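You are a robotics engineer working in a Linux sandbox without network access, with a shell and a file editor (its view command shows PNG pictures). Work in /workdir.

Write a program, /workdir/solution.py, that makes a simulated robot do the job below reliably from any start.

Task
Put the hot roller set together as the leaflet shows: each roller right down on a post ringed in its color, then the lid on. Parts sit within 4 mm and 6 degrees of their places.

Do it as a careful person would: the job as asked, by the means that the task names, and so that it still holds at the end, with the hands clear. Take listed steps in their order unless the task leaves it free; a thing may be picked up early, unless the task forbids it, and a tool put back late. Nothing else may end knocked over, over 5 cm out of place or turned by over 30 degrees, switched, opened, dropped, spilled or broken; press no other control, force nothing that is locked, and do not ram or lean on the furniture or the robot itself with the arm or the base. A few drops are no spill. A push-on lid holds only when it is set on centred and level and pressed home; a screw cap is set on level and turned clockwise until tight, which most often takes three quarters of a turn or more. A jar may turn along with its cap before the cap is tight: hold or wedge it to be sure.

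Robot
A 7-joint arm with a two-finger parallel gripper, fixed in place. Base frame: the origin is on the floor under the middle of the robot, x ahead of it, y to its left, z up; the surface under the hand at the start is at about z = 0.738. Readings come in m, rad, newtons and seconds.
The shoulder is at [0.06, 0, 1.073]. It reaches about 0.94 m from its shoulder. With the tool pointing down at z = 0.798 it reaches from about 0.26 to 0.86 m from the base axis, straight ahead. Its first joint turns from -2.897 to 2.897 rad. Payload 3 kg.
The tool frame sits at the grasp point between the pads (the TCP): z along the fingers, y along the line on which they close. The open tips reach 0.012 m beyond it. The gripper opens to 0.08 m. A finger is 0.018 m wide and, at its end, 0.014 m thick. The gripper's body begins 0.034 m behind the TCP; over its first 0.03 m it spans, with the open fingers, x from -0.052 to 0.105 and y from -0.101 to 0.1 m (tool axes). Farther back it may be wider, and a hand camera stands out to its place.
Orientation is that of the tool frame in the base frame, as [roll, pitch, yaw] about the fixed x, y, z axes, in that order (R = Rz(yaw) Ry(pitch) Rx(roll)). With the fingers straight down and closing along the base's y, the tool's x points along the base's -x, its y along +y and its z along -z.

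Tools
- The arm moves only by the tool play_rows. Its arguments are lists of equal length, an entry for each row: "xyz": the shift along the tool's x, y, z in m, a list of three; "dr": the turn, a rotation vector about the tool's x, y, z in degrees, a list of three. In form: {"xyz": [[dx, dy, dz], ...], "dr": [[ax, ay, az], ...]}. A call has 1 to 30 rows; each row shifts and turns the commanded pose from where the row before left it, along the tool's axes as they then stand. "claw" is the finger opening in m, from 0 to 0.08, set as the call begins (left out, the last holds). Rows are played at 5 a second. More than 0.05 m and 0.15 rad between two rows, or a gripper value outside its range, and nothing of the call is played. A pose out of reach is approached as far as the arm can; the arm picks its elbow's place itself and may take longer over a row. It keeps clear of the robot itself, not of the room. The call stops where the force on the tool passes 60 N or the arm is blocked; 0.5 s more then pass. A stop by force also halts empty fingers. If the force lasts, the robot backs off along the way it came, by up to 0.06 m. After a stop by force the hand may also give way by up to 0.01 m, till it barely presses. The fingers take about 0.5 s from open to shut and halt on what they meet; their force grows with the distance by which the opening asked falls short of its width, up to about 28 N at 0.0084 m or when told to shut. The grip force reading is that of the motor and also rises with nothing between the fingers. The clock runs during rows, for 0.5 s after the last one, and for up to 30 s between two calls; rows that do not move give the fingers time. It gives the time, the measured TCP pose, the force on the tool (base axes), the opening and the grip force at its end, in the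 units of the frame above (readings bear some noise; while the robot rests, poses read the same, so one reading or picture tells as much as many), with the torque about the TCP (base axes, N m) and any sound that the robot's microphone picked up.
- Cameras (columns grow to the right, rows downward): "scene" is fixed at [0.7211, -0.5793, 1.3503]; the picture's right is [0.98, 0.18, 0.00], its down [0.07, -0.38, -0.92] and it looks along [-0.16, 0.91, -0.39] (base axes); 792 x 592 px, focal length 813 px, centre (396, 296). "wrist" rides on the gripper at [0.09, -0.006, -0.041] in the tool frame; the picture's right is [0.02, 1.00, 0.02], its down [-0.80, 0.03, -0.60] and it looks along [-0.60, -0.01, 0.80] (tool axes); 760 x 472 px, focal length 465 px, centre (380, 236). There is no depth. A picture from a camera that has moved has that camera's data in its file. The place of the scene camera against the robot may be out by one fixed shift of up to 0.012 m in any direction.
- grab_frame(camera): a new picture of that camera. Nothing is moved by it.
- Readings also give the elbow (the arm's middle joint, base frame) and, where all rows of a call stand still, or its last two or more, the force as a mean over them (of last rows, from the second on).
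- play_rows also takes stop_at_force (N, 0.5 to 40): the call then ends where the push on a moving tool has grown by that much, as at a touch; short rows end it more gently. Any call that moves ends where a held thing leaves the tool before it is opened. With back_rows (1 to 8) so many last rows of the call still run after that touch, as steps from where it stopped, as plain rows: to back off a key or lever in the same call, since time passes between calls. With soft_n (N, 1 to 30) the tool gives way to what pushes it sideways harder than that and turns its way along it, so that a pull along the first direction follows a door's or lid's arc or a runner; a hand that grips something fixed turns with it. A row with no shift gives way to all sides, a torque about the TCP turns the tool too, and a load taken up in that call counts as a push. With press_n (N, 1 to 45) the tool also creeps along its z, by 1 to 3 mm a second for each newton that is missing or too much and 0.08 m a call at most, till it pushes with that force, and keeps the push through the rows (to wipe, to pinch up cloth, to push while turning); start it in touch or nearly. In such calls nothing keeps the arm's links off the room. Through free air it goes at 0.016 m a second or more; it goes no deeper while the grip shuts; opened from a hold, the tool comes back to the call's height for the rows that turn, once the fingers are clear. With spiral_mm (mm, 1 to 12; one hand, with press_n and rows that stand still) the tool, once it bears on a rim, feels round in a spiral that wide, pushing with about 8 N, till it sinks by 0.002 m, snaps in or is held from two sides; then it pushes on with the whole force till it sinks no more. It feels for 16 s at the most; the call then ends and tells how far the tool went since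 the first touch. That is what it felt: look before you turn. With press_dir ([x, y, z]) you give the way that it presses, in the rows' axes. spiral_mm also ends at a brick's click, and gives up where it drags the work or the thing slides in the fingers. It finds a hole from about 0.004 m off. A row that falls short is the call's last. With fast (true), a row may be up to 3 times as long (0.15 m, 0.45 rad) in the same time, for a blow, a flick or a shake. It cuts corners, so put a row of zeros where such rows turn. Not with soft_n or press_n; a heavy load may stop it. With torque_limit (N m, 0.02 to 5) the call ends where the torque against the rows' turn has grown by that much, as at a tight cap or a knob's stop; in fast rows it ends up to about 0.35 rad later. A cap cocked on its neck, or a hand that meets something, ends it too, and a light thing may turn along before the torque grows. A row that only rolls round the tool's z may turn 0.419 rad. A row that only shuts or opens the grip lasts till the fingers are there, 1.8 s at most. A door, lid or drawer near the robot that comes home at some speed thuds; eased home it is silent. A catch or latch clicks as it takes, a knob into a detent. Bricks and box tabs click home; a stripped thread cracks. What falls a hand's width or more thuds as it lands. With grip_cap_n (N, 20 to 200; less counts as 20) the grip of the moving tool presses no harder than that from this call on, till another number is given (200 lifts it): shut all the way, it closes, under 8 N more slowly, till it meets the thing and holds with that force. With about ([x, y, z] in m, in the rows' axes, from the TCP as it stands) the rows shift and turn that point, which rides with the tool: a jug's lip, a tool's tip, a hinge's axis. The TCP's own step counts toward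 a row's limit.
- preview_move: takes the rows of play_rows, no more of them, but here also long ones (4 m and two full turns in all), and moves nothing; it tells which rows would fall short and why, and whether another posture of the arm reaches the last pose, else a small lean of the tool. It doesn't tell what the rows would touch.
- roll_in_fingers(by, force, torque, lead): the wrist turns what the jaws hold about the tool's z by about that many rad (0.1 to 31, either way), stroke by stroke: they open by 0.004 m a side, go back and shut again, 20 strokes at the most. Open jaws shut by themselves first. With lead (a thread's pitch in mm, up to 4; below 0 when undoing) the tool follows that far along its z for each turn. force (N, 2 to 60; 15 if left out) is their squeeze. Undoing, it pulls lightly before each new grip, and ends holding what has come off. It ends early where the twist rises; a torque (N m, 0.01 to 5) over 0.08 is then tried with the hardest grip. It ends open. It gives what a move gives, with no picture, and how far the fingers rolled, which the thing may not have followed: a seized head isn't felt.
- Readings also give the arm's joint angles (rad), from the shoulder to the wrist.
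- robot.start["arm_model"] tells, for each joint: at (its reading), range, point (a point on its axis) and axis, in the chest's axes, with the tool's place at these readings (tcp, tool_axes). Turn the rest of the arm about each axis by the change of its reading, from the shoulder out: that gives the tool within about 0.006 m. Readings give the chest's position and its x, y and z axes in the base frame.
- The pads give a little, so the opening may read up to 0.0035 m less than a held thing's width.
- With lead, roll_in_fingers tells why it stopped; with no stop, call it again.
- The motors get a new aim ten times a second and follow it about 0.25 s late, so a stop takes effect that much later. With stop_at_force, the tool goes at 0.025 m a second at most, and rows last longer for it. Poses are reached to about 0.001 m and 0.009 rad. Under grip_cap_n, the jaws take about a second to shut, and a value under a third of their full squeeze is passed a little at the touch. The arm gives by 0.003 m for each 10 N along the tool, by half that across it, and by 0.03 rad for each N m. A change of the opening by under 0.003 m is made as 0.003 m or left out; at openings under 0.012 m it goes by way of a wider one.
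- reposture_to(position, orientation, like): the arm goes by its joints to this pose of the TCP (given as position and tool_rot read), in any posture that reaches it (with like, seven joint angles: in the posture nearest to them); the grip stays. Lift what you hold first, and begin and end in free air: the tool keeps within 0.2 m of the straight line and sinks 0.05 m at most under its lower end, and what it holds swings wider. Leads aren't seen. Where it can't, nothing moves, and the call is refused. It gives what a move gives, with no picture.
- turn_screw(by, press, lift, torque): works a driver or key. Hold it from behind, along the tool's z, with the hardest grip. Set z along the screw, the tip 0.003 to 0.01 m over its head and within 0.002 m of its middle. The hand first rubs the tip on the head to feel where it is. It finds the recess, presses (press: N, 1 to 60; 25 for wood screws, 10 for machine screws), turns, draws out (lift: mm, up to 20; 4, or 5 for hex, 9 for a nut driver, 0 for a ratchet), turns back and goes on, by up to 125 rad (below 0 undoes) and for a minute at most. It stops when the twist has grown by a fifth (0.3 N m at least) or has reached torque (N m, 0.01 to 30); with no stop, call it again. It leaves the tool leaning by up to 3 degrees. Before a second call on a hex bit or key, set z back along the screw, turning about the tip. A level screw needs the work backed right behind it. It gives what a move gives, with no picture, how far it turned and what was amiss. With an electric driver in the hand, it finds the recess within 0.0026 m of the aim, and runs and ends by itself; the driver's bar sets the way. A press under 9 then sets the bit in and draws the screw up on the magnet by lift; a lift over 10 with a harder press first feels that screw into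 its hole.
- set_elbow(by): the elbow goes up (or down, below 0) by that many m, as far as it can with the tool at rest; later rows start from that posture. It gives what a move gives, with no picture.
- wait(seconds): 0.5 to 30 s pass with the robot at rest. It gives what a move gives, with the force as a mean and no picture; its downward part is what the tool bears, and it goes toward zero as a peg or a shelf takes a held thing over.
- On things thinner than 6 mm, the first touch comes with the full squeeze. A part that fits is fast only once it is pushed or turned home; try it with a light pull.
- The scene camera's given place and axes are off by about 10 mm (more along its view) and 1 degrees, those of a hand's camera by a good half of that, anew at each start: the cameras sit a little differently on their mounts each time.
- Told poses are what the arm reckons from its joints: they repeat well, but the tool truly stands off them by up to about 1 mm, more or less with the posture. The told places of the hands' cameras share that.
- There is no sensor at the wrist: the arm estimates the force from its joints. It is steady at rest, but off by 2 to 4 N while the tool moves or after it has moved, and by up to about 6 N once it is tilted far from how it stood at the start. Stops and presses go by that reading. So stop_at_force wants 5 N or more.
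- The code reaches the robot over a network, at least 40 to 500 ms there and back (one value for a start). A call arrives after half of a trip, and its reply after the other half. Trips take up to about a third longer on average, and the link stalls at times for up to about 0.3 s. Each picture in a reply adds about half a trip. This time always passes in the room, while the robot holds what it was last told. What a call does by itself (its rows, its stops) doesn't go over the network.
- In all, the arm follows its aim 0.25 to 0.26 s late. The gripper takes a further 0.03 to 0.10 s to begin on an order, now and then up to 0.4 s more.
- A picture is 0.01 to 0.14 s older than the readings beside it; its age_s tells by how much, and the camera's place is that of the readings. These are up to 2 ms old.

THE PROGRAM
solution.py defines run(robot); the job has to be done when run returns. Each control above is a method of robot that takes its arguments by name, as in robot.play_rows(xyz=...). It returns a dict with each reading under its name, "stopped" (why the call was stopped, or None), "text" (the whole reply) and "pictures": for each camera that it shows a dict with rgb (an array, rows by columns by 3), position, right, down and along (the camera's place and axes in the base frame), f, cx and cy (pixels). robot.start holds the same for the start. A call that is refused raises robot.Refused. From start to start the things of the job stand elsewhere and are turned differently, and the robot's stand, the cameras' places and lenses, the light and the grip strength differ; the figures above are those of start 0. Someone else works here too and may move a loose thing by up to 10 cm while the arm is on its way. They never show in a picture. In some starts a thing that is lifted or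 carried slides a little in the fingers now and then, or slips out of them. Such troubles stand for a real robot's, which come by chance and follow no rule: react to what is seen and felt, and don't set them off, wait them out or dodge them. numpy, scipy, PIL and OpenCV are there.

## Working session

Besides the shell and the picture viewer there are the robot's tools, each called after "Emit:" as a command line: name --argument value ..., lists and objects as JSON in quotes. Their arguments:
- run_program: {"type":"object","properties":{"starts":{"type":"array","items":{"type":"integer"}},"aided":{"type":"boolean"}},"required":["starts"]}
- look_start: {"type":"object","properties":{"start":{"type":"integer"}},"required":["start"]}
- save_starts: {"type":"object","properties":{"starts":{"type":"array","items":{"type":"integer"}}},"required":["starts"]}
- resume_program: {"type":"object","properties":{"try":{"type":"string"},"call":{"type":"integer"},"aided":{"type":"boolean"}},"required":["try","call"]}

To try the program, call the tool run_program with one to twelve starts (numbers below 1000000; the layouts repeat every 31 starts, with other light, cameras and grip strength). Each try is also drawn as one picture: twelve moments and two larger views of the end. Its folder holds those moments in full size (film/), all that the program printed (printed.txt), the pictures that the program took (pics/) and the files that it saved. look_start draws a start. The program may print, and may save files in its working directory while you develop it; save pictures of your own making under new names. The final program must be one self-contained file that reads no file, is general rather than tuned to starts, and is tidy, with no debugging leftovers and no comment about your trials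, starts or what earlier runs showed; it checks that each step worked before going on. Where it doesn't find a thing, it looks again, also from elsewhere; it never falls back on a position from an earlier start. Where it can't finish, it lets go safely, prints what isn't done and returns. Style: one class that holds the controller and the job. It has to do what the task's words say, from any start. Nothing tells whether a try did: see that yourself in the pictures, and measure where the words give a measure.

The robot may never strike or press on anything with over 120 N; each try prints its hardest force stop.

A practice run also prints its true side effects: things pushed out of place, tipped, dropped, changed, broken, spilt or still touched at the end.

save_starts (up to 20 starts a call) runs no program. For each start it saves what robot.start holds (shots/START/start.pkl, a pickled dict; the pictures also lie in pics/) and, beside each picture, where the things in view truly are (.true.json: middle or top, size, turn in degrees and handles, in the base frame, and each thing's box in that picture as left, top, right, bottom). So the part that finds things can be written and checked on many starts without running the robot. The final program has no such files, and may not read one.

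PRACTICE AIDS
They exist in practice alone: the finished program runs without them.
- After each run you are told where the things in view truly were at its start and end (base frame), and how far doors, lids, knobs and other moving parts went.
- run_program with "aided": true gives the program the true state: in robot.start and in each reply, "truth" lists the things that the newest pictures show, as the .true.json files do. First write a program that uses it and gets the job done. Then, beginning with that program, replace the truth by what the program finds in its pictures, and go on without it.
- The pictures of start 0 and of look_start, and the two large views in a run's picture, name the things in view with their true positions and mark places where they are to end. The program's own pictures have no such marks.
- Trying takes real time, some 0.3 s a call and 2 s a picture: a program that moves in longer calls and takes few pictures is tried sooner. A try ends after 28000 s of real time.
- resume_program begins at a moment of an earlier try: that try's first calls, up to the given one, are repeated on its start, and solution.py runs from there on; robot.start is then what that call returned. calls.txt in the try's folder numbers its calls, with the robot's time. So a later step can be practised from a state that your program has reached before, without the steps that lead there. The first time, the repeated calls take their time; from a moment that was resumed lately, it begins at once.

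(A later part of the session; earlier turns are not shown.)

View /workdir/runs/027_start227/film.png

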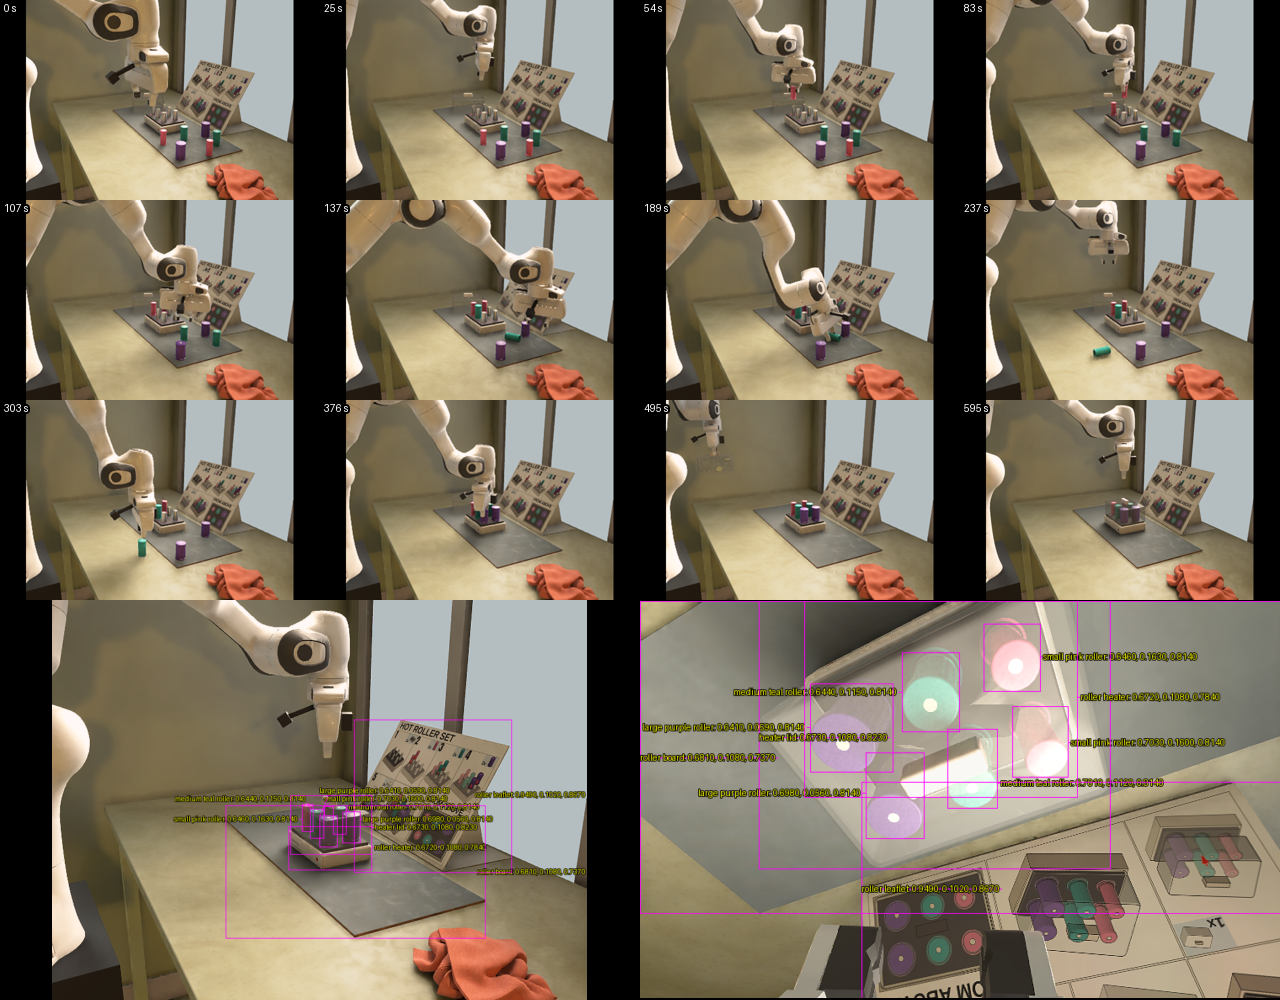

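```bash
cd /workdir && cat dev/p3_job.py; ls runs/027_start227/pics | grep png | tr '\n' ' '
```

```text
# ---------------------------------------------------------------------------- the job

class HotRollerJob:
    """Drives the arm and does the job. A step that fails raises RuntimeError and is tried anew."""

    def __init__(self, robot):
        self.robot = robot
        self.camera_error = np.zeros(6)
        self.floor = TABLE_Z + BOARD_THICKNESS  # the board's top
        self.scale = 1.0
        self.heater = None
        self.site = None  # the heater as first found: the frame of the board and the leaflet
        self.leaflet = np.empty((0, 3))  # points on it
        self.knob = None
        self.loose = []  # rollers that are neither seated nor held
        self.filled = set()  # posts with their roller on
        self.lid_taken = self.lid_on = False
        self.grip = None  # how the held thing was taken
        self.held = None  # the held thing, in the tool frame
        self.failed_grips = []
        self.futile_rounds = 0
        self.tool = self.width = self.joints = None
        self.read(robot.start)

    # ------------------------------------------------------------------ moving

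    def read(self, reply):
        self.tool = Record(centre=np.array(reply["position"], float),
                           axes=Rotation.from_euler("xyz", reply["tool_rot"]).as_matrix())
        self.width, self.joints = reply["width"], reply["joint angles"]

    def play(self, poses, **options):
        """Moves through close-set poses and tells whether it was stopped. Notices a slip."""
        poses = poses + poses[-1:]
        for first in range(0, len(poses), 30):
            rows = rows_of([self.tool] + poses[first:first + 30])
            reply = self.robot.play_rows(**rows, **options)
            self.read(reply)
            stopped = reply["stopped"] or ""
            if self.held and ("left the tool" in stopped or self.width < self.grip.width - 0.01):
                self.note_release()
                raise RuntimeError("it slipped out of the fingers")
            if stopped:
                return True
        return False

    def over(self, pose, way=()):
        """The pose, raised until the hand and what it holds pass over the set on that way."""
        boxes = np.vstack([HAND_BOXES, FINGER_BOXES + [0, 0.04, 0]])
        load = surface(self.held) if self.held else np.zeros((1, 3))
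        depth = max(max(depth_of(p.axes, boxes) + 0.025, (load @ -p.axes[2]).max())
                    for p in [pose, *way])
        top = self.floor + (DECK_HEIGHT + ROLLER_HEIGHT) * self.scale + 0.018
        if self.lid_taken and not self.held:  # the lid may be propped up on the rollers
            top += 0.04
        return raised(pose, max(0, top + depth - pose.centre[2]))

    def travel(self, goal, **options):
        """Goes up, across and down to a pose."""
        way = [self.tool] + path(self.tool, goal)
        stops = [self.tool, self.over(self.tool, way), self.over(goal, way), goal]
        if self.play([pose for a, b in zip(stops, stops[1:]) for pose in path(a, b)], **options):
            raise RuntimeError("the arm was stopped on its way")

    def lower(self, goal, beyond=0.0):
        """Goes down to a pose, or till it touches; gives the height that is left.

        The force is only an estimate, so an early touch is checked with a firmer one.
        """
        for force in (TOUCH_FORCE, 1.5 * TOUCH_FORCE):
            self.play(path(self.tool, raised(goal, -beyond), 0.005), stop_at_force=force)
            left = self.tool.centre[2] - goal.centre[2]
            if left < 0.004:
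                break
        return left

    def straighten_arm(self):
        """Brings the elbow back over the line from the shoulder to the hand, if it has strayed."""
        _, lift, twisted, elbow, _, wrist, _ = self.joints
        if abs(twisted) > 0.6 and not self.held:
            bearing = heading(self.tool.centre - SHOULDER)
            like = [bearing, lift * np.cos(twisted), 0.0, elbow, 0.0, wrist,
                    bearing - attitude(self.tool)[2]]
            with suppress(self.robot.Refused):
                self.read(self.robot.reposture_to(
                    position=self.tool.centre.tolist(), like=[float(angle) for angle in like],
                    orientation=Rotation.from_matrix(self.tool.axes).as_euler("xyz").tolist()))

    def can_reach(self, grip):
        if not hasattr(grip, "in_reach"):
            stops = [self.tool, self.over(grip), grip]
            poses = [pose for a, b in zip(stops, stops[1:]) for pose in path(a, b, 0.15, 0.6)]
            reply = self.robot.preview_move(**rows_of([self.tool] + poses))
            grip.in_reach = "every row is in reach" in reply["text"]
        return grip.in_reach

    # ------------------------------------------------------------------ looking

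    def look(self):
        """A view from the hand's camera, with the fingers left out."""
        picture = self.robot.grab_frame(camera="wrist")["pictures"]["wrist"]
        view = corrected(make_view(picture), self.camera_error)
        corners = np.array([corner for box in FINGER_BOXES for corner in product(*box.T)])
        for side in (1, -1):
            finger = (corners + [0, self.width / 2, 0]) * [1, side, 1]
            view.free[covered(view, placed(self.tool, finger), 10)] = 0
        return view

    def look_at(self, target, distance, turn=0.0, tilt=0.0):
        self.travel(self.over(view_pose(target, distance, turn, tilt, self.leaflet)))
        self.straighten_arm()
        return self.look()

    def lookouts(self, near):
        """Places all over the table to look at, from the nearest to the farthest."""
        places = placed(self.site, list(product((-0.4, -0.2, 0, 0.2, 0.4), (0, -0.2), [-0.02])))
        return sorted(places, key=partial(apart, near))

    def before_leaflet(self, point):
        return placed(inverse(self.site), point)[1] < LEAFLET_BEHIND

    def sight_heater(self, targets):
        """Looks at the targets, at the first from three sides; yields the views of the heater."""
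        for target, turn in zip(targets[:1] * 2 + targets, cycle((0.0, 1.2, -1.2))):
            target = at_height(target, self.floor + DECK_HEIGHT * self.scale)
            view = self.look_at(target, 0.36, turn)
            heater = find_heater(view, target, 0.33, self.scale)
            if heater:
                yield view, heater

    def measure_site(self):
        """Finds the heater, and with it the set's scale and height and the camera's error."""
        scene = make_view(self.robot.grab_frame(camera="scene")["pictures"]["scene"])
        starts = find_colours(scene) + [SHOULDER + [0.62, 0, 0]]
        targets = [SHOULDER + rotation(UP * turn) @ (start - SHOULDER)
                   for start in starts for turn in (0, 0.35, -0.35, 0.7, -0.7, 1.1, -1.1)]
        for view, rough in self.sight_heater(targets):
            seen = [(view, rough)]
            for distance, turn, tilt in ((0.25, 0, -0.3), (0.27, 1.2, 0), (0.27, -1.2, 0),
                                         (0.23, -0.6, 0), (0.23, 0.6, 0), (0.3, 1.7, -0.2)):
                view = self.look_at(rough.centre, distance, turn, tilt)
                sighting = find_heater(view, rough.centre, 0.2, self.scale)
                if not sighting:
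                    continue
                seen, rough = seen[-3:] + [(view, sighting)], sighting
                if len(seen) == 4:
                    error, heater, disagreement = calibrate(*zip(*seen))
                    if disagreement < 0.001 and track_heater(corrected(view, error), heater):
                        self.camera_error, self.scale = error, heater.scale
                        self.heater = self.site = heater
                        self.leaflet = leaflet_surface(heater)
                        self.floor = heater.centre[2] - DECK_HEIGHT * heater.scale
                        return
        raise RuntimeError("the heater wasn't found")

    def follow_heater(self, view):
        """Tells whether the view shows the heater about where it was, and notes a shift."""
        heater = track_heater(view, self.heater)
        if heater and np.abs(post_feet(heater) - post_feet(self.heater)).max() > 0.0015:
            self.heater = heater
        return heater is not None

    def locate_heater(self):
        near = self.heater.centre
        for _, heater in self.sight_heater([near, *(near + 0.1 * circle(3)), *self.lookouts(near)]):
            heater = changed(heater, scale=self.scale)
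            for turn in (0.0, 1.0, -1.0):
                tracked = track_heater(self.look_at(heater.centre, 0.26, turn, -0.15), heater)
                if tracked:
                    self.heater = tracked
                    return
        raise RuntimeError("the heater wasn't found again")

    def check_posts(self):
        """Measures which posts have their roller right down."""
        views, seated = [], set()
        for turn in (0.6, -0.6, -1.4, 0.0, 1.4):
            views.append(self.look_at(self.heater.centre + UP * 0.03, 0.24, turn, -0.1))
            if not self.follow_heater(views[-1]):
                self.locate_heater()
            if len(views) > 1:
                seats = [seat_of(self.heater, post) for post in range(6)]
                others = [seats[post] for post in self.filled]
                seated |= {seat.post for seat in seats if is_seated(views[-2:], seat, others)}
                if seated >= self.filled:
                    break
        self.filled = seated

    def rollers(self):
        return self.loose + [seat_of(self.heater, post) for post in self.filled]

    def missing(self, colour):
        known = [roller.colour for roller in self.rollers()]
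        return known.count(colour) < POST_COLOURS.count(colour)

    def note_roller(self, roller):
        known = any(np.linalg.norm(roller.centre - other.centre) < 0.02 for other in self.rollers())
        if known or not self.missing(roller.colour) or not self.before_leaflet(roller.centre):
            return
        for seat in self.seats(roller.colour):
            if stands(roller) and in_place(roller, seat):
                self.filled.add(seat.post)
                return
        self.loose.append(roller)

    def scan(self, target, distance, turn):
        """Looks at a place and notes the rollers that stand there."""
        view = self.look_at(target, distance, turn)
        unseated = without(view, [seat_of(self.heater, post) for post in self.filled])
        for roller in find_standing(unseated, at_height(target, self.floor), 0.25, self.scale):
            if not over_heater(self.heater, roller.centre):
                self.note_roller(roller)
        return view

    def tell_ends(self, roller, views):
        """The roller with its axis towards the closed end; looks at its ends where need be."""
        axis = roller.axes[:, 2]
        vote = closed_end_vote(views, roller)
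        turn = wrapped(heading(axis) - heading(roller.centre - SHOULDER), np.pi)
        for turn in (turn, max(turn - np.pi, -1.7) if turn > 0.6 else min(turn + np.pi, 3.2)):
            if abs(vote) < 0.04:
                view = self.look_at(roller.centre, 0.24, turn, 0.3)
                vote += closed_end_vote([without(view, self.rollers())], roller)
        return make_roller(roller.colour, self.scale, roller.centre, axis if vote > 0 else -axis)

    def inspect(self, colour, place):
        """Looks from several sides at what may be fallen rollers."""
        aside = 0.4 * (self.futile_rounds % 2)
        views = [self.scan(place, 0.23, turn + aside) for turn in (-1.3, -0.1, 1.1)]
        for _ in range(POST_COLOURS.count(colour)):
            views = [strictly_pink(without(view, self.rollers())) for view in views]
            roller = self.missing(colour) and fit_fallen(views, colour, place, self.scale)
            if not roller:
                return
            self.note_roller(self.tell_ends(roller, views))

    def locate_rollers(self):
        """Finds all loose rollers anew: first where they were, then everywhere."""
        height = self.floor + 0.02
        last = [at_height(roller.centre, height) for roller in self.loose]
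        middle = np.mean(last, axis=0) if last else placed(self.site, [0.2, 0, -0.02])
        self.loose, inspected = [], []
        self.scan(middle, 0.34 if len(last) != 1 else 0.26, 0.0)
        gone = [p for p in last if all(apart(p, roller.centre) > 0.01 for roller in self.loose)]
        for count, target in enumerate(gone + [middle] + self.lookouts(middle)):
            if not any(map(self.missing, COLOURS)):
                return
            view = self.scan(target, 0.32, 0.6 * (-1) ** (count + self.futile_rounds))
            for colour in filter(self.missing, COLOURS):
                unknown = strictly_pink(without(view, self.rollers()))
                places = find_patches(unknown, colour, at_height(target, height), 0.22)
                places.sort(key=partial(apart, target))
                for place in filter(self.before_leaflet, places):
                    new = all(c != colour or apart(p, place) > 0.04 for c, p in inspected)
                    if new and self.missing(colour):
                        inspected.append((colour, place))
                        self.inspect(colour, place)

    def sight_knob(self, target, distance):
        """The lid's knob near a place, from two views or more; None if it isn't seen."""
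        views, bars = [], []
        for turn in (0.7, -0.7, 0.0, 1.5):
            views.append(self.look_at(target, distance, turn))
            found = find_bars(views[-1], target, distance - 0.08, self.scale)
            bars.append([(place, yaw) for place, yaw in found if self.before_leaflet(place)][:4])
            knob = fit_knob(views, bars, self.scale)
            if knob:
                return knob
        propped = at_height(target, self.knob_level(self.heater.centre))
        return fit_tilted_knob(views, propped, self.scale)

    def knob_level(self, place):
        """The knob's height when the lid rests flat at a place, on the board or on the heater."""
        rise = LEDGE_HEIGHT * (apart(place, self.heater.centre) < 0.08)
        return self.floor + (KNOB_HEIGHT + rise) * self.scale

    def locate_lid(self):
        near = self.knob.centre if self.knob else placed(self.site, [-0.25, 0, 0])
        for target in [near] + self.lookouts(near):
            rough = self.sight_knob(at_height(target, self.knob_level(target) + KNOB_HALF[2]), 0.26)
            knob = rough and self.sight_knob(end_of(rough, 1), 0.18)
            if knob:
                if knob.centre[2] < self.knob_level(knob.centre) + 0.003:  # too low to be tilted
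                    knob = make_knob(self.scale, knob.centre, heading(knob.axes[:, 0]))
                self.knob = knob
                return
        raise RuntimeError("the lid wasn't found")

    # ------------------------------------------------------------------ planning

    def seats(self, colour):
        return [seat_of(self.heater, post) for post in range(6)
                if POST_COLOURS[post] == colour and post not in self.filled]

    def obstacles(self, but=None):
        """Points on all things that are not in the hand, but for the one given."""
        bodies = [body for body in self.rollers() + [self.knob]
                  if body and not (but and np.allclose(body.centre, but.centre))]
        return np.vstack([self.leaflet, heater_surface(self.heater), *map(surface, bodies)])

    def plan(self, bodies, goals):
        """The best pair of grips to take one of the bodies to one of the goals, or None."""
        pairs = []
        for body in bodies:
            obstacles = self.obstacles(body)
            takes = grips(body, obstacles, self.floor, 0.001 - 0.002 * min(self.futile_rounds, 2))
            for take, failed in product(takes, self.failed_grips):
                if apart(take.centre, failed.centre) < 0.02:
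                    take.cost += np.exp(-np.square(take.axes - failed.axes).sum())
            for goal in goals if takes else []:
                pairs += [(take, put) for put in grips(goal, obstacles, self.floor)
                          for take in takes if take.kind == put.kind]
        pairs.sort(key=lambda p: p[0].cost + p[1].cost + 0.2 * apart(p[0].centre, p[1].centre))
        return next((pair for pair in pairs[:400] if all(map(self.can_reach, pair))), None)

    def parked(self, body, lying=False):
        """A roller or the lid as it would rest on free spots of the table before the board.

        A roller is laid only so that it can be stood up from there.
        """
        table, obstacles = self.floor - BOARD_THICKNESS, self.obstacles(body)
        goals = []
        for spot in placed(self.site, [[x, -0.2, 0] for x in np.arange(-0.3, 0.31, 0.1)]):
            height = body.half[2] if body.colour else KNOB_HEIGHT * self.scale
            upright = changed(body, centre=at_height(spot, table + height), axes=self.site.axes)
            kinds = roomy_kinds(upright, obstacles, table)
            if kinds and not lying:
                goals.append(upright)
            elif kinds and body.colour and apart(spot, body.centre) > 0.04:
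                laid = [make_roller(body.colour, self.scale, at_height(spot, table + body.half[0]),
                                    self.site.axes @ way) for way in circle(4)[:3]]
                goals += [goal for goal in laid if kinds & roomy_kinds(goal, obstacles, table)]
        return goals

    def plan_detour(self, rollers):
        """A move that helps where none of the rollers can go straight onto its post.

        That is to stand one up, else to lay it where there is room for that, else to
        set aside what is in its way.
        """
        others = (self.rollers() if self.futile_rounds > 1 else self.loose) + [self.knob]
        gaps = [(min(apart(point, roller.centre) for point in surface(other) for roller in rollers),
                 other) for other in others if other and all(other is not r for r in rollers)]
        in_the_way = [other for gap, other in sorted(gaps, key=lambda pair: pair[0]) if gap < 0.115]
        for body, lying in product(rollers + in_the_way, (False, True)):
            move = self.plan([body], self.parked(body, lying))
            if move:
                return move
        raise RuntimeError(f"no {rollers[0].colour} roller can be gripped")

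    def landing(self, goal):
        """The tool pose that brings the held thing to a goal."""
        options = [grip for grip in grips(goal, self.obstacles(), self.floor, -0.001)
                   if grip.kind == self.grip.kind]
        options.sort(key=lambda g: g.cost + 0.05 * abs(attitude(g)[2] - attitude(self.tool)[2]))
        for grip in filter(self.can_reach, options):
            return aimed(grip, self.held, goal)
        raise RuntimeError("its place is out of reach")

    # ------------------------------------------------------------------ handling

    def pick(self, grip):
        self.travel(raised(grip, HOVER), claw=min(grip.width + GRIP_PLAY, 0.08))
        self.failed_grips.append(grip)
        body = confirm(self.look(), grip.body)
        if not body:
            raise RuntimeError("it is no longer where it was seen")
        grip = carried(body, carried(inverse(grip.body), grip))
        if self.lower(grip) > 0.004:
            raise RuntimeError("the hand met something on its way down")
        self.play([self.tool], claw=0.0)
        if not -0.007 < self.width - grip.width < 0.004:
            raise RuntimeError("the fingers missed it")
        self.failed_grips.pop()
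        self.futile_rounds = 0
        self.loose = [roller for roller in self.loose if roller is not grip.body]
        self.filled.discard(getattr(body, "post", None))
        self.knob = self.knob if body.colour else None
        self.grip = grip
        self.held = changed(carried(inverse(grip), body),
                            centre=placed(inverse(self.tool), body.centre) * [1, 0, 1])

    def check_hold(self):
        """Looks whether the held thing has slid; gives the view with that thing left out."""
        view = self.look()
        slid = find_slide(view, carried(self.tool, self.held), self.tool)
        if slid:
            self.held = carried(inverse(self.tool), slid)
        return without(view, [carried(self.tool, self.held)])

    def note_release(self):
        """Notes where the held thing has left the hand, to look for it there."""
        body = carried(self.tool, self.held)
        if body.colour:
            self.loose.append(body)
        else:
            self.knob = body
        self.held = self.grip = None

    def let_go(self):
        """Opens the fingers a little and draws the hand straight up."""
        if self.held:
            self.note_release()
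        self.play([self.tool] * 2, claw=min(max(self.width, 0.0) + GRIP_PLAY, 0.08))
        self.play(path(self.tool, self.over(raised(self.tool, 0.03)), 0.02))

    def set_down(self, grip):
        """Sets the held thing down on the table, as a grip has it."""
        self.travel(self.over(aimed(grip, self.held, grip.body)))
        self.check_hold()
        goal = aimed(grip, self.held, grip.body)
        self.travel(self.over(goal))
        self.lower(goal, 0.012)
        self.let_go()

    def put_on_heater(self, seat):
        """Lowers the held thing into its seat, given as a function of the heater."""
        for _ in range(3):
            self.travel(self.over(self.landing(seat(self.heater))))
            if not self.follow_heater(self.check_hold()):
                self.locate_heater()
            goal = self.landing(seat(self.heater))
            self.travel(self.over(goal))
            left = self.lower(goal, 0.006)
            if left > 0.005:
                self.play([self.tool], press_n=TOUCH_FORCE, spiral_mm=5,
                          press_dir=(-self.tool.axes[2]).tolist())
                left = self.lower(changed(goal, centre=at_height(self.tool.centre, goal.centre[2])),
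                                  0.006)
            if left < 0.015:
                return self.let_go()
        raise RuntimeError("it doesn't go down")

    # ------------------------------------------------------------------ the steps

    def move_roller(self):
        """Brings a roller of the colour that is due onto its post, or nearer to that."""
        colour = next(filter(self.seats, COLOURS))
        due = [roller for roller in self.loose if roller.colour == colour]
        if not due:
            raise RuntimeError(f"a {colour} roller wasn't found")
        rollers = ([roller for roller in self.loose if over_heater(self.heater, roller.centre)]
                   or [roller for roller in self.loose if not stands(roller)] or due)
        if self.futile_rounds or rollers is not due:
            with suppress(RuntimeError):
                self.locate_lid()
        move = self.plan([r for r in rollers if r.colour == colour], self.seats(colour))
        take, put = move or self.plan_detour(rollers)
        self.pick(take)
        if move:
            self.put_on_heater(lambda heater: seat_of(heater, put.body.post))
            self.loose.pop()
            self.filled.add(put.body.post)
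        else:
            self.set_down(put)

    def move_lid(self):
        move = self.plan([self.knob], [lid_seat(self.heater)])
        if not move:
            raise RuntimeError("the lid can't be gripped")
        self.pick(move[0])
        self.lid_taken = True
        self.put_on_heater(lid_seat)

    def do_round(self):
        """Looks how things stand, and makes the next move."""
        if not self.site:
            self.measure_site()
        if not self.lid_taken:
            self.check_posts()
        if len(self.filled) < len(POST_COLOURS):
            self.locate_rollers()
        if len(self.filled) < len(POST_COLOURS):
            self.move_roller()
        else:
            self.locate_lid()
            self.lid_on = lid_is_on(self.heater, self.knob)
            if not self.lid_on:
                self.move_lid()

    def back_off(self):
        """Puts back what the hand holds, and clears the hand."""
        with suppress(RuntimeError, self.robot.Refused):
            if self.held:
                return self.set_down(self.grip)
        with suppress(RuntimeError, self.robot.Refused):
            if self.held:
                self.lower(changed(self.tool, centre=at_height(self.tool.centre, self.floor)))
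            self.let_go()

    def run(self):
        for _ in range(MAX_ROUNDS):
            try:
                self.do_round()
            except (RuntimeError, self.robot.Refused) as trouble:
                print(f"Setback: {trouble}.")
                self.futile_rounds += 1
                self.back_off()
            if self.lid_on:
                print("Done: all six rollers are down on their posts and the lid is on.")
                return
            if self.futile_rounds >= MAX_FUTILE_ROUNDS:
                break
        empty = [f"a {seat.colour} roller" for colour in COLOURS for seat in self.seats(colour)]
        print("Not done. Not in place: " + ", ".join(empty + ["the lid"]) + ".")


def run(robot):
    HotRollerJob(robot).run()
000_scene.png 000_wrist.png 001_scene.png 004_wrist.png 007_wrist.png 009_wrist.png 012_wrist.png 014_wrist.png 017_wrist.png 019_wrist.png 022_wrist.png 024_wrist.png 027_wrist.png 029_wrist.png 034_wrist.png 040_wrist.png 049_wrist.png 052_wrist.png 054_wrist.png 059_wrist.png 065_wrist.png 074_wrist.png 076_wrist.png 079_wrist.png 083_wrist.png 090_wrist.png 098_wrist.png 101_wrist.png 103_wrist.png 107_wrist.png 112_wrist.png 115_wrist.png 117_wrist.png 119_wrist.png 121_wrist.png 124_wrist.png 126_wrist.png 128_wrist.png 131_wrist.png 133_wrist.png 135_wrist.png 140_wrist.png 145_wrist.png 153_wrist.png 156_wrist.png 158_wrist.png 160_wrist.png 162_wrist.png 165_wrist.png 167_wrist.png 169_wrist.png 171_wrist.png 174_wrist.png 176_wrist.png 178_wrist.png 184_wrist.png 190_wrist.png 199_wrist.png 201_wrist.png 203_wrist.png 205_wrist.png 210_wrist.png 215_wrist.png 223_wrist.png 225_wrist.png 227_wrist.png 231_wrist.png 237_wrist.png 244_wrist.png 247_wrist.png 249_wrist.png 253_wrist.png 258_wrist.png 266_wrist.png 268_wrist.png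 270_wrist.png 272_wrist.png 275_wrist.png 277_wrist.png 281_wrist.png 286_wrist.png 288_wrist.png 291_wrist.png 293_wrist.png 295_wrist.png 297_wrist.png 299_wrist.png 301_wrist.png 304_wrist.png 306_wrist.png 308_wrist.png 310_wrist.png 312_wrist.png 315_wrist.png 317_wrist.png 319_wrist.png 321_wrist.png 323_wrist.png 326_wrist.png 328_wrist.png 330_wrist.png 337_wrist.png 339_wrist.png 341_wrist.png 343_wrist.png 347_wrist.png 352_wrist.png 354_wrist.png 357_wrist.png 359_wrist.png 361_wrist.png 363_wrist.png 365_wrist.png 373_wrist.png 375_wrist.png 377_wrist.png 379_wrist.png 381_wrist.png 
```

```bash
cd /workdir && python3 -c "
from PIL import Image, ImageDraw
import sys
def sheet(d,ids,out):
    W,H=570,354
    im=Image.new('RGB',(W*3,H*((len(ids)+2)//3)))
    for k,i in enumerate(ids):
        p=Image.open(f'{d}/pics/{i:03d}_wrist.png').convert('RGB').resize((W,H))
        ImageDraw.Draw(p).text((5,5),str(i),fill=(255,255,0))
        im.paste(p,(W*(k%3),H*(k//3)))
    im.save(out)
sheet('runs/027_start227',[281,286,288,291,293,295],'/tmp/a.png')
sheet('runs/027_start227',[76,79,83,90,98,101,103,107,112],'/tmp/b.png')
"; sed -n 78,115p runs/027_start227/calls.txt | cut -c1-200
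```

```text
78 123.7 s play_rows
79 125.5 s play_rows
80 125.5 s grab_frame
81 128.8 s play_rows
82 128.9 s grab_frame
83 131.8 s play_rows
84 131.8 s grab_frame
85 132.6 s preview_move
86 132.7 s preview_move
87 135.2 s play_rows
88 135.3 s grab_frame
89 136.8 s play_rows
90 138.3 s play_rows
91 141.3 s play_rows
92 141.3 s grab_frame
93 144.6 s play_rows
94 144.7 s grab_frame
95 147.6 s play_rows
96 147.6 s grab_frame
97 149.9 s play_rows
98 150.0 s grab_frame
99 151.9 s play_rows
100 152.0 s grab_frame
101 155.3 s play_rows
102 155.4 s grab_frame
103 158.7 s play_rows
104 158.8 s grab_frame
105 163.4 s play_rows
106 163.5 s grab_frame
107 167.0 s play_rows
108 167.1 s grab_frame
109 170.7 s play_rows
110 170.8 s grab_frame
111 174.2 s play_rows
112 174.3 s grab_frame
113 178.5 s preview_move
114 178.6 s preview_move
115 184.6 s play_rows
```

View /tmp/a.png

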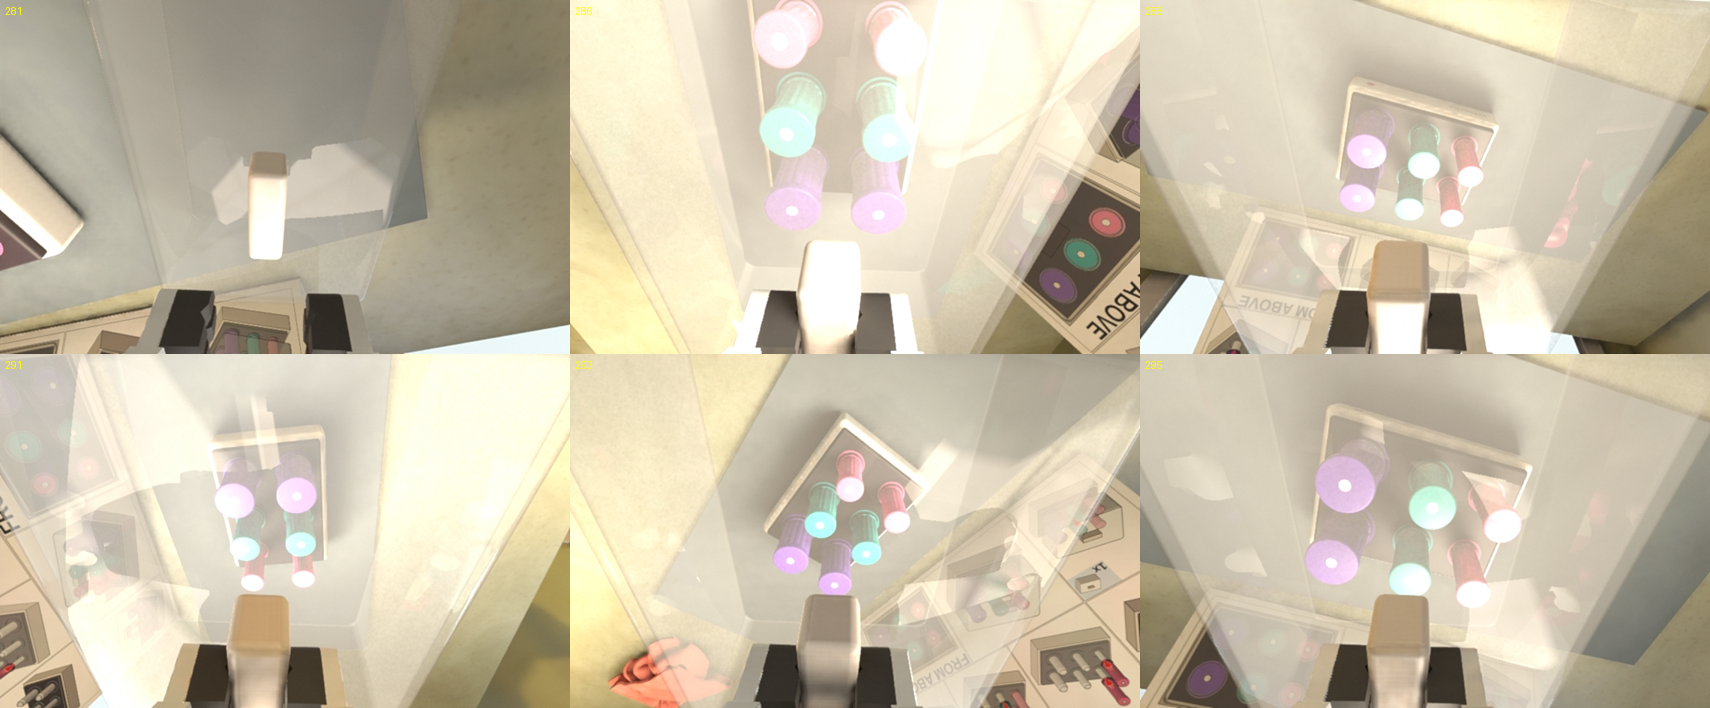

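View /tmp/b.png

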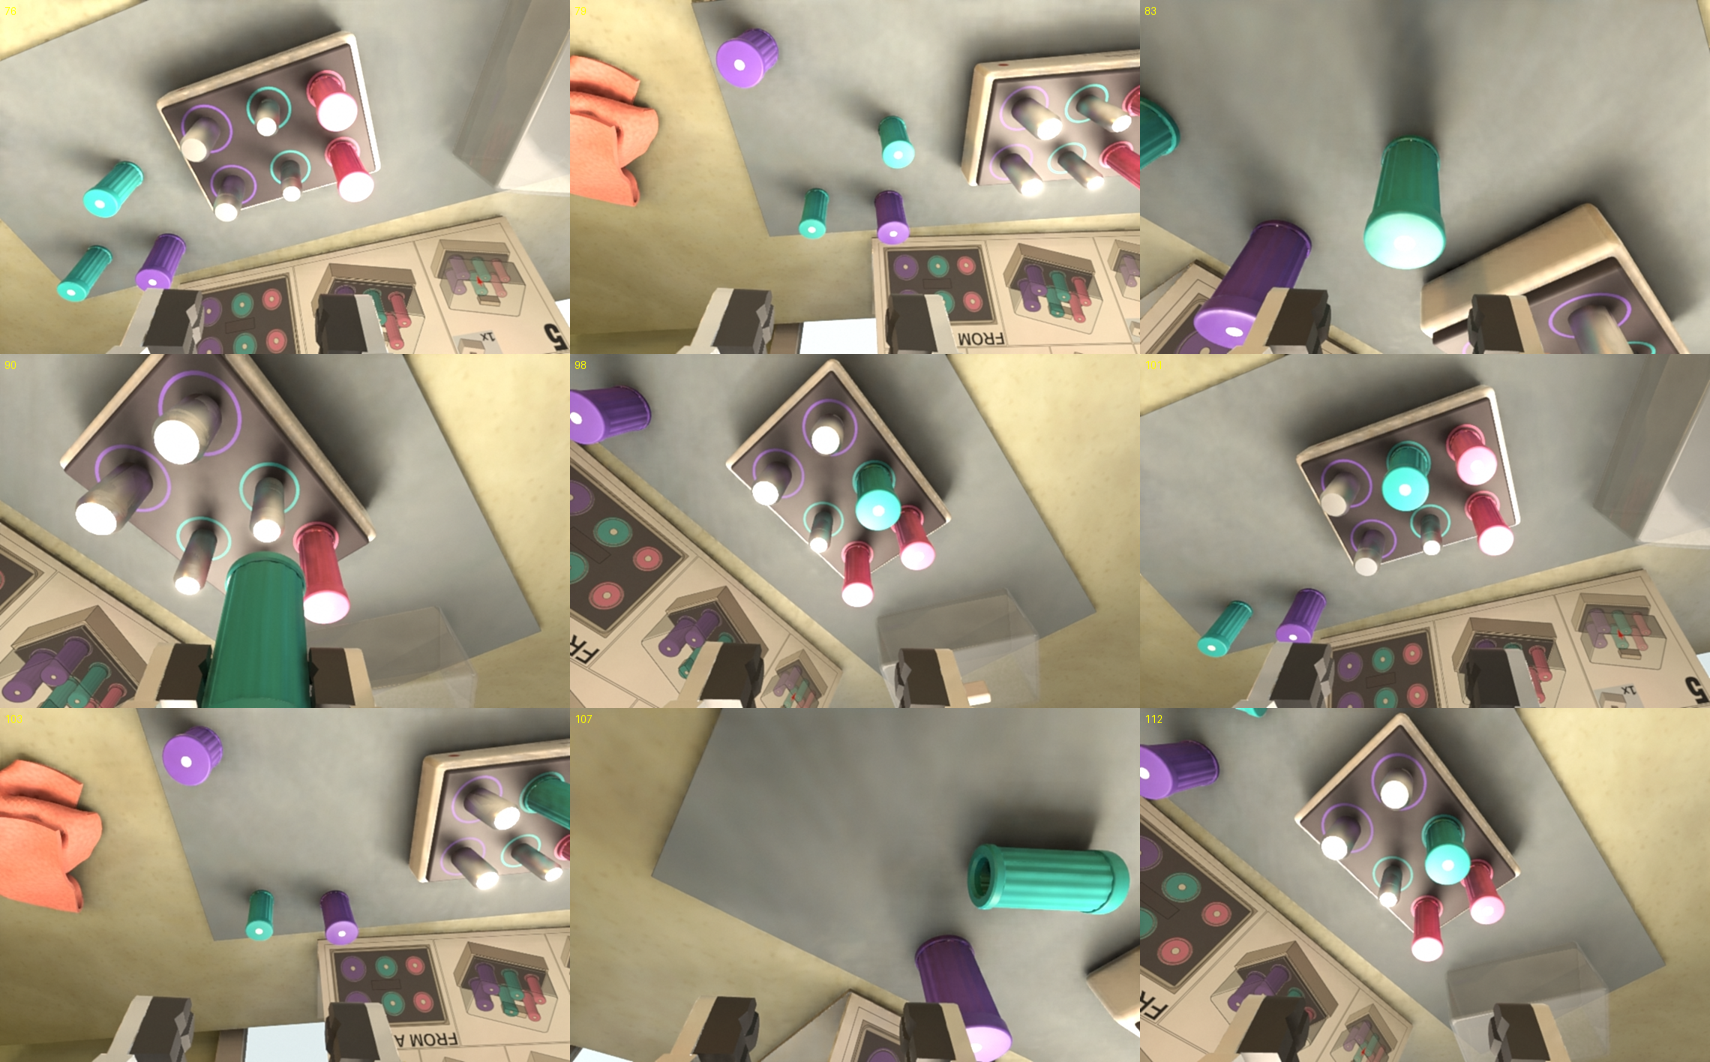

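```bash
cd /workdir && cat dev/p0_head.py; sed -n 1,330p dev/p1_vision.py
```

```text
"""Puts the hot roller set together: pink, teal and purple rollers on their posts, then the lid.

Lengths are in m, angles in rad. Sizes are those of the set at scale 1; its scale, all places
and all heights are measured in the pictures of the hand's camera.
"""
from contextlib import suppress
from functools import partial
from itertools import cycle, product
from types import SimpleNamespace as Record

import cv2
import numpy as np
from scipy import ndimage
from scipy.optimize import least_squares
from scipy.spatial import KDTree
from scipy.spatial.transform import Rotation

UP = np.array([0.0, 0.0, 1.0])

# The set. The colours are listed in the order of the leaflet's steps.
COLOURS = ("pink", "teal", "purple")
HUE_RANGE = {"pink": (-32, 39), "teal": (145, 225), "purple": (41, 95)}  # degrees, log chroma
LEAST_TINT = 0.22
GLARE = 215  # from this brightness on, colours wash out
ROLLER_RADIUS = {"pink": 0.0131, "teal": 0.0160, "purple": 0.0194}
RING_RADIUS = {"pink": 0.0149, "teal": 0.01785, "purple": 0.02125}
POST_RADIUS = {"pink": 0.007, "teal": 0.010, "purple": 0.013}
POST_ALONG = {"pink": -0.0564, "teal": -0.0061, "purple": 0.0519}
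POST_COLOURS = [colour for colour in COLOURS for _ in range(2)]
POST_PLACES = np.array([[POST_ALONG[c], y, 0.0] for c in COLOURS for y in (0.03, -0.03)])
ROLLER_HEIGHT = 0.062
ROLLER_WAIST = 0.0012  # the ribbed part is this much slimmer than the rims
POST_HEIGHT = 0.045
DECK_HEIGHT = 0.047
LEDGE_HEIGHT = 0.039  # of the ledge round the deck, on which the lid rests
HEATER_HALF = np.array([0.090, 0.066, DECK_HEIGHT / 2])
LID_HALF = np.array([0.088, 0.064, 0.040])
KNOB_HALF = np.array([0.0248, 0.008, 0.0085])
KNOB_ROUNDING = 0.003
KNOB_HEIGHT = 0.0876  # of its middle over the lid's rim
IN_PLACE = 0.0035  # a part this near to its place counts as put together
BOARD_THICKNESS = 0.006
LEAFLET_BEHIND = 0.17  # the hand keeps out of the room behind the heater, where the leaflet leans
LEAFLET_SLOPE = 0.5

# The robot.
TABLE_Z = 0.738  # roughly; it only aims the first pictures
SHOULDER = np.array([0.06, 0.0, 1.073])
FINGERS_DOWN = np.diag([-1.0, 1.0, -1.0])
MAX_STRETCH = 0.705  # from the shoulder to the wrist
YAW_MIDDLE, YAW_RANGE = 0.8, 2.6  # the tool's yaw against the arm's direction
CAMERA_PLACE = np.array([0.088, 0.0, -0.044])
CAMERA_AIM = np.array([-0.52, 0.0, 0.854])
HAND_BOXES = np.array([  # lowest and highest corners in the tool frame, mirrored in y
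    [[-0.024, 0.0, -0.060], [0.024, 0.104, -0.031]],
    [[-0.035, 0.0, -0.105], [0.035, 0.106, -0.050]],
    [[-0.054, 0.0, -0.085], [-0.025, 0.021, -0.038]],
    [[0.066, 0.0, -0.060], [0.106, 0.025, -0.041]],
    [[0.030, 0.0, -0.100], [0.118, 0.025, -0.055]],
    [[-0.050, 0.0, -0.150], [0.050, 0.092, -0.105]],
    [[-0.080, 0.0, -0.330], [0.080, 0.080, -0.150]]])
FINGER_BOXES = np.array([  # likewise, with the fingers shut
    [[-0.009, 0.0, -0.012], [0.009, 0.015, 0.012]],
    [[-0.011, 0.0, -0.034], [0.011, 0.027, -0.012]]])
GRIP_BACK = 0.006  # the TCP stays this far short of the point that it grips
GRIP_PLAY = 0.012  # the fingers open this much wider than the thing
WALL_GRIPS = [  # where along a roller, in its lengths; the drawback; leans off its axis in degrees
    (0.14, 0.0, (0, 10, 20, 30, 45, 60, 70, 90, 110, 135)),
    (0.29, 0.1, (0, 10, 20, 30, 90, 110)),
    (-0.25, 0.2, (70, 90, 110, 135, 160, 180))]
KNOB_LEANS = (0, 10, 20, 30)
HOVER = 0.05  # height of the last look before a grip
TOUCH_FORCE = 8.0
MAX_ROUNDS = 45
MAX_FUTILE_ROUNDS = 6


# ---------------------------------------------------------------------------- geometry

def unit(vector):
    return vector / np.maximum(np.linalg.norm(vector, axis=-1, keepdims=True), 1e-12)


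def wrapped(angle, period=2 * np.pi):
    return (angle + period / 2) % period - period / 2


def rotation(vector):
    return Rotation.from_rotvec(vector).as_matrix()


def swing(a, b):
    """The shortest turn from one direction to another, as a rotation vector."""
    normal = np.cross(a, b)
    return unit(normal) * np.arctan2(np.linalg.norm(normal), a @ b)


def heading(vector):
    return np.arctan2(vector[1], vector[0])


def apart(a, b):
    """Level distance between two points."""
    return np.hypot(a[0] - b[0], a[1] - b[1])


def at_height(point, z):
    return np.array([point[0], point[1], z])


def circle(count):
    angles = np.linspace(0, 2 * np.pi, count, endpoint=False)
    return np.c_[np.cos(angles), np.sin(angles), np.zeros(count)]


def axes_about(axis):
    """A frame with the given z axis and a level y axis."""
    y = rotation(UP * heading(axis))[:, 1]
    return np.c_[np.cross(y, axis), y, axis]


def changed(record, **fields):
    return Record(**{**vars(record), **fields})


def raised(body, height):
    return changed(body, centre=body.centre + UP * height)


def placed(body, points):
    """Points given in a body's own frame, in the frame in which the body is given."""
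    return body.centre + np.asarray(points) @ body.axes.T


def carried(frame, body):
    """A body given in a frame, in the frame in which that frame is given."""
    return changed(body, centre=placed(frame, body.centre), axes=frame.axes @ body.axes)


def inverse(frame):
    return Record(centre=-frame.centre @ frame.axes, axes=frame.axes.T)


def make_roller(colour, scale, centre, axis=UP):
    """A roller; its z axis runs from the open end to the closed one."""
    radius, half = ROLLER_RADIUS[colour] * scale, ROLLER_HEIGHT * scale / 2
    profile = [(radius - 0.0006, -half), (radius, 0.001 - half),
               (radius, half - 0.0015), (radius - 0.001, half)]
    hull = np.vstack([circle(40) * r + UP * z for r, z in profile])
    return Record(colour=colour, centre=centre, axes=axes_about(axis), hull=hull,
                  half=np.array([radius, radius, half]))


def make_knob(scale, centre, yaw):
    """The lid's knob, which stands for the lid; its x axis runs along both."""
    half = KNOB_HALF * scale
    octant = unit(np.array(list(product(range(3), repeat=3))[1:], float))
    corner = half - KNOB_ROUNDING + KNOB_ROUNDING * octant
    hull = np.vstack([corner * signs for signs in product((-1, 1), repeat=3)])
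    return Record(colour=None, centre=centre, axes=rotation(UP * yaw), hull=hull, half=half)


def end_of(body, sign):
    return body.centre + sign * body.half[2] * body.axes[:, 2]


def stands(roller):
    return roller.axes[2, 2] > 0.97


def post_feet(heater):
    return placed(heater, POST_PLACES * heater.scale)


def seat_of(heater, post):
    """The roller as it sits right down on that post."""
    centre = post_feet(heater)[post] + UP * ROLLER_HEIGHT * heater.scale / 2
    return changed(make_roller(POST_COLOURS[post], heater.scale, centre), post=post)


def lid_seat(heater):
    """The knob as it stands with the lid on."""
    centre = heater.centre + UP * (LEDGE_HEIGHT - DECK_HEIGHT + KNOB_HEIGHT) * heater.scale
    return make_knob(heater.scale, centre, heading(heater.axes[:, 0]))


def twist(a, b):
    """The turn about the vertical that lays one body's x axis along another's, either way."""
    return wrapped(heading(b.axes[:, 0]) - heading(a.axes[:, 0]), np.pi)


def in_place(body, seat):
    return max(apart(body.centre, seat.centre), body.centre[2] - seat.centre[2]) < IN_PLACE


def lid_is_on(heater, knob):
    return in_place(knob, lid_seat(heater)) and abs(twist(knob, heater)) < 0.08


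def over_heater(heater, point):
    return (np.abs(placed(inverse(heater), point)) < HEATER_HALF * heater.scale)[:2].all()


# ---------------------------------------------------------------------------- pictures

def make_view(picture):
    """A picture with its camera, its whiteness and its tint in each of the rollers' colours."""
    rgb = cv2.GaussianBlur(picture["rgb"].astype(np.float32), (0, 0), 0.8)
    logs = np.log(rgb + 8)
    red, blue = logs[..., 0] - logs[..., 1], logs[..., 2] - logs[..., 1]
    greyish = np.hypot(red, blue) <= max(0.3, np.percentile(np.hypot(red, blue), 20))
    red, blue = red - np.median(red[greyish]), blue - np.median(blue[greyish])
    chroma, hue = np.hypot(red, blue), np.degrees(np.arctan2(blue, red))
    bluest_pink = np.where(chroma < 0.26, 100, 57)  # pink looks purple where its red is clipped
    hue[(rgb[..., 0] > GLARE) & (hue > 20) & (hue < bluest_pink)] = 20
    glare = np.float32((rgb.max(axis=2) > GLARE) & (chroma < LEAST_TINT))
    tint = {}
    for colour, (low, high) in HUE_RANGE.items():
        inside = (high - low) / 2 - np.abs(wrapped(hue - (low + high) / 2, 360))
        tint[colour] = chroma * np.clip(inside / 8 + 0.5, 0, 1)
    axes = Rotation.from_matrix(np.c_[picture["right"], picture["down"], picture["along"]])
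    return Record(rgb=rgb, white=logs.min(axis=2), hue=hue, tint=tint, glare=glare,
                  free=np.ones(hue.shape, np.float32), eye=np.array(picture["position"], float),
                  axes=axes.as_matrix(), f=picture["f"],
                  middle=np.array([picture["cx"], picture["cy"]]) - 0.5)


def strictly_pink(view):
    """The view with orange reds, which pink only takes on in the shade, not counted as pink."""
    return changed(view, tint={**view.tint, "pink": view.tint["pink"] * (view.hue > 6)})


def corrected(view, error):
    """The view with its camera shifted and turned, along the camera's own axes."""
    return changed(view, eye=view.eye + view.axes @ error[:3], axes=view.axes @ rotation(error[3:]))


def project(view, points):
    local = (points - view.eye) @ view.axes
    return local[..., :2] / np.maximum(local[..., 2:], 0.005) * view.f + view.middle


def rays(view, pixels):
    flat = (np.asarray(pixels) - view.middle) / view.f
    return unit(np.concatenate([flat, np.ones_like(flat[..., :1])], axis=-1) @ view.axes.T)


def on_plane(view, pixels, z):
    directions = rays(view, pixels)
    return view.eye + directions * (z - view.eye[2]) / np.minimum(directions[..., 2:], -0.02)


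def sample(image, pixels):
    pixels = np.asarray(pixels)
    values = ndimage.map_coordinates(image, pixels.reshape(-1, 2).T[::-1], order=1)
    return values.reshape(pixels.shape[:-1])


def in_sight(view, points):
    return sample(view.free, project(view, points)) > 0.99


def level_grid(centre, reach, step):
    offsets = np.arange(-reach, reach + step / 2, step)
    x, y = np.meshgrid(offsets, offsets)
    return centre + np.dstack([x, y, np.zeros_like(x)])


def warped(image, pixels):
    return cv2.remap(image, np.clip(pixels, -9, 9999).astype(np.float32), None, cv2.INTER_LINEAR)


def covered(view, points, margin=0):
    """Mask of the pixels within the outline of some points."""
    mask = np.zeros(view.free.shape, np.uint8)
    hull = cv2.convexHull(np.clip(project(view, points), -5000, 5000).round().astype(np.int32))
    cv2.fillConvexPoly(mask, hull, 1)
    if margin:
        cv2.polylines(mask, [hull], True, 1, 2 * margin)
    return mask > 0


def peaks(response, least, spacing, count):
    rows, columns = np.nonzero((response > least) & (response >= cv2.dilate(
        response, np.ones((spacing, spacing), np.uint8))))
    found = []
    for i in np.argsort(-response[rows, columns])[:20 * count]:
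        if all(np.hypot(rows[i] - r, columns[i] - c) > spacing / 2 for r, c in found):
            found.append((rows[i], columns[i]))
    return found[:count]


def find_colours(view):
    """Roughly where on the table the three colours lie close together."""
    grid = level_grid(at_height(SHOULDER, TABLE_Z + DECK_HEIGHT), 1.0, 0.004)
    pixels = project(view, grid)
    density = np.linalg.norm(grid[..., :2] - SHOULDER[:2], axis=2) < 1.0
    for tint in view.tint.values():
        tint = cv2.morphologyEx(tint, cv2.MORPH_TOPHAT, np.ones((51, 51), np.uint8))
        tint = cv2.morphologyEx(tint, cv2.MORPH_OPEN, np.ones((7, 7), np.uint8))
        density = density * cv2.GaussianBlur(np.float32(warped(tint, pixels) > 0.3), (0, 0), 20)
    return [grid[peak] for peak in peaks(density, 1e-9, 101, 1)]


def find_dots(view, centre, reach):
    """The white dots of roller tops near a point and at its height, as (colour, place)."""
    grid = level_grid(centre, reach, 0.001)
    white = warped(view.white, project(view, grid))
    around = cv2.circle(np.zeros((17, 17), np.uint8), (8, 8), 8, 1)
    dots = []
    for peak in peaks(cv2.blur(white, (3, 3)) - cv2.dilate(white, around), 0.06, 15, 60):
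        patch = level_grid(grid[peak], 0.008, 0.0004)
        patch = patch[np.linalg.norm(patch - grid[peak], axis=2) < 0.008]
        values = sample(view.white, project(view, patch))
        low, high = np.percentile(values, [25, 95])
        weights = np.clip((values - low) / (high - low + 1e-6) - 0.35, 1e-9, 0.3)
        place = np.average(patch, axis=0, weights=weights)
        face = place + circle(16) * 0.009
        tints = {c: sample(view.tint[c], project(view, face)) for c in COLOURS}
        if in_sight(view, face).all() and np.percentile(sum(tints.values()), 15) > 0.06:
            front = unit(at_height(view.eye - place, 0))
            below = place - np.outer(np.linspace(0.008, 0.03, 8), UP)
            sides = {c: sample(view.tint[c], project(view, below + front * ROLLER_RADIUS[c]))
                     for c in COLOURS}
            colour = max(COLOURS, key=lambda c: tints[c].mean() + 0.5 * sides[c].mean())
            dots.append((colour, place))
    return dots


def find_rings(view, centre, reach):
    """Thin coloured rings near a point and at its height, as (colour, place)."""
    grid = level_grid(centre, reach, 0.001)
    pixels = project(view, grid)
    distance = np.hypot(*np.mgrid[-29:30, -29:30])
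    rings = []
    for colour in COLOURS:
        lines = cv2.morphologyEx(warped(view.tint[colour] * view.free, pixels), cv2.MORPH_TOPHAT,
                                 cv2.getStructuringElement(cv2.MORPH_ELLIPSE, (9, 9)))
        response = np.zeros_like(lines)
        for size in (0.95, 1.0, 1.05):
            off = np.abs(distance - RING_RADIUS[colour] * size * 1000)
            on, beside = off < 1.2, np.abs(off - 4.5) < 1.2
            kernel = on / on.sum() - beside / beside.sum()
            response = np.maximum(response, cv2.filter2D(np.minimum(lines, 0.25), -1, kernel))
        rings += [(colour, grid[peak]) for peak in peaks(response, 0.055, 25, 4)]
    return rings


def match_heater(marks, scale, z):
    """The heater on whose posts most of the marks lie, colour by colour; None under four."""
    spots = np.array([complex(*place[:2]) for _, place in marks])
    posts = POST_PLACES[:, 0] + 1j * POST_PLACES[:, 1]
    pairs = [(m, p) for m, p in product(range(len(marks)), range(6))
             if marks[m][0] == POST_COLOURS[p]]
    best = []
    for (m1, p1), (m2, p2) in product(pairs, pairs):
        if p1 < p2:
            gain = (spots[m2] - spots[m1]) / (posts[p2] - posts[p1])
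            if abs(abs(gain) / scale - 1) < 0.13:
                expected = spots[m1] + gain * (posts - posts[p1])
                hits = {p: spots[m] for m, p in pairs if abs(spots[m] - expected[p]) < 0.006}
                best = max(best, list(hits.items()), key=len)
    if len(best) < 4:
        return None
    gain, centre = np.polyfit([posts[p] for p, _ in best], [spot for _, spot in best], 1)
    return Record(centre=np.array([centre.real, centre.imag, z]),
                  axes=rotation(UP * np.angle(gain)), scale=abs(gain))


def trace_ring(view, heater, post, span):
    """Pixels along the middle of a post's ring, sought within span of where it should be."""
    colour = POST_COLOURS[post]
    radii = RING_RADIUS[colour] * heater.scale + np.linspace(-span, span, 41)
    pixels = project(view, post_feet(heater)[post] + circle(48)[:, None] * radii[:, None])
    tint = sample(view.tint[colour], pixels)
    ground = np.maximum(tint[:, :3].mean(axis=1), tint[:, -3:].mean(axis=1))
    height = (tint.max(axis=1) - ground) * (sample(view.free, pixels).min(axis=1) > 0.99)
    good = (height > max(0.1, 0.6 * np.percentile(height, 85))) & (height > 1.5 * ground)
    weights = np.maximum(tint - (ground + 0.4 * height)[:, None], 1e-9)[..., None]
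    return ((pixels * weights).sum(axis=1) / weights.sum(axis=1))[good]


def ring_misfit(view, heater, post, pixels):
    foot = post_feet(heater)[post]
    radii = np.linalg.norm(on_plane(view, pixels, foot[2]) - foot, axis=1)
    return radii - RING_RADIUS[POST_COLOURS[post]] * heater.scale


def dots_on_posts(view, heater):
    """The dots that show where a seated roller of their colour has its top, as (post, place)."""
    rise = UP * ROLLER_HEIGHT * heater.scale
    return [(post, place) for colour, place in find_dots(view, heater.centre + rise, 0.09)
            for post, foot in enumerate(post_feet(heater))
            if colour == POST_COLOURS[post] and apart(foot, place) < 0.005]


def track_heater(view, heater):
    """The heater's level place from its rings and the rollers on it; None if it isn't there."""
    dots = dots_on_posts(view, heater)

    def moved(x):
        return changed(heater, centre=heater.centre + [x[0], x[1], 0],
                       axes=rotation(UP * x[2]) @ heater.axes)

    def misfit(x):
```

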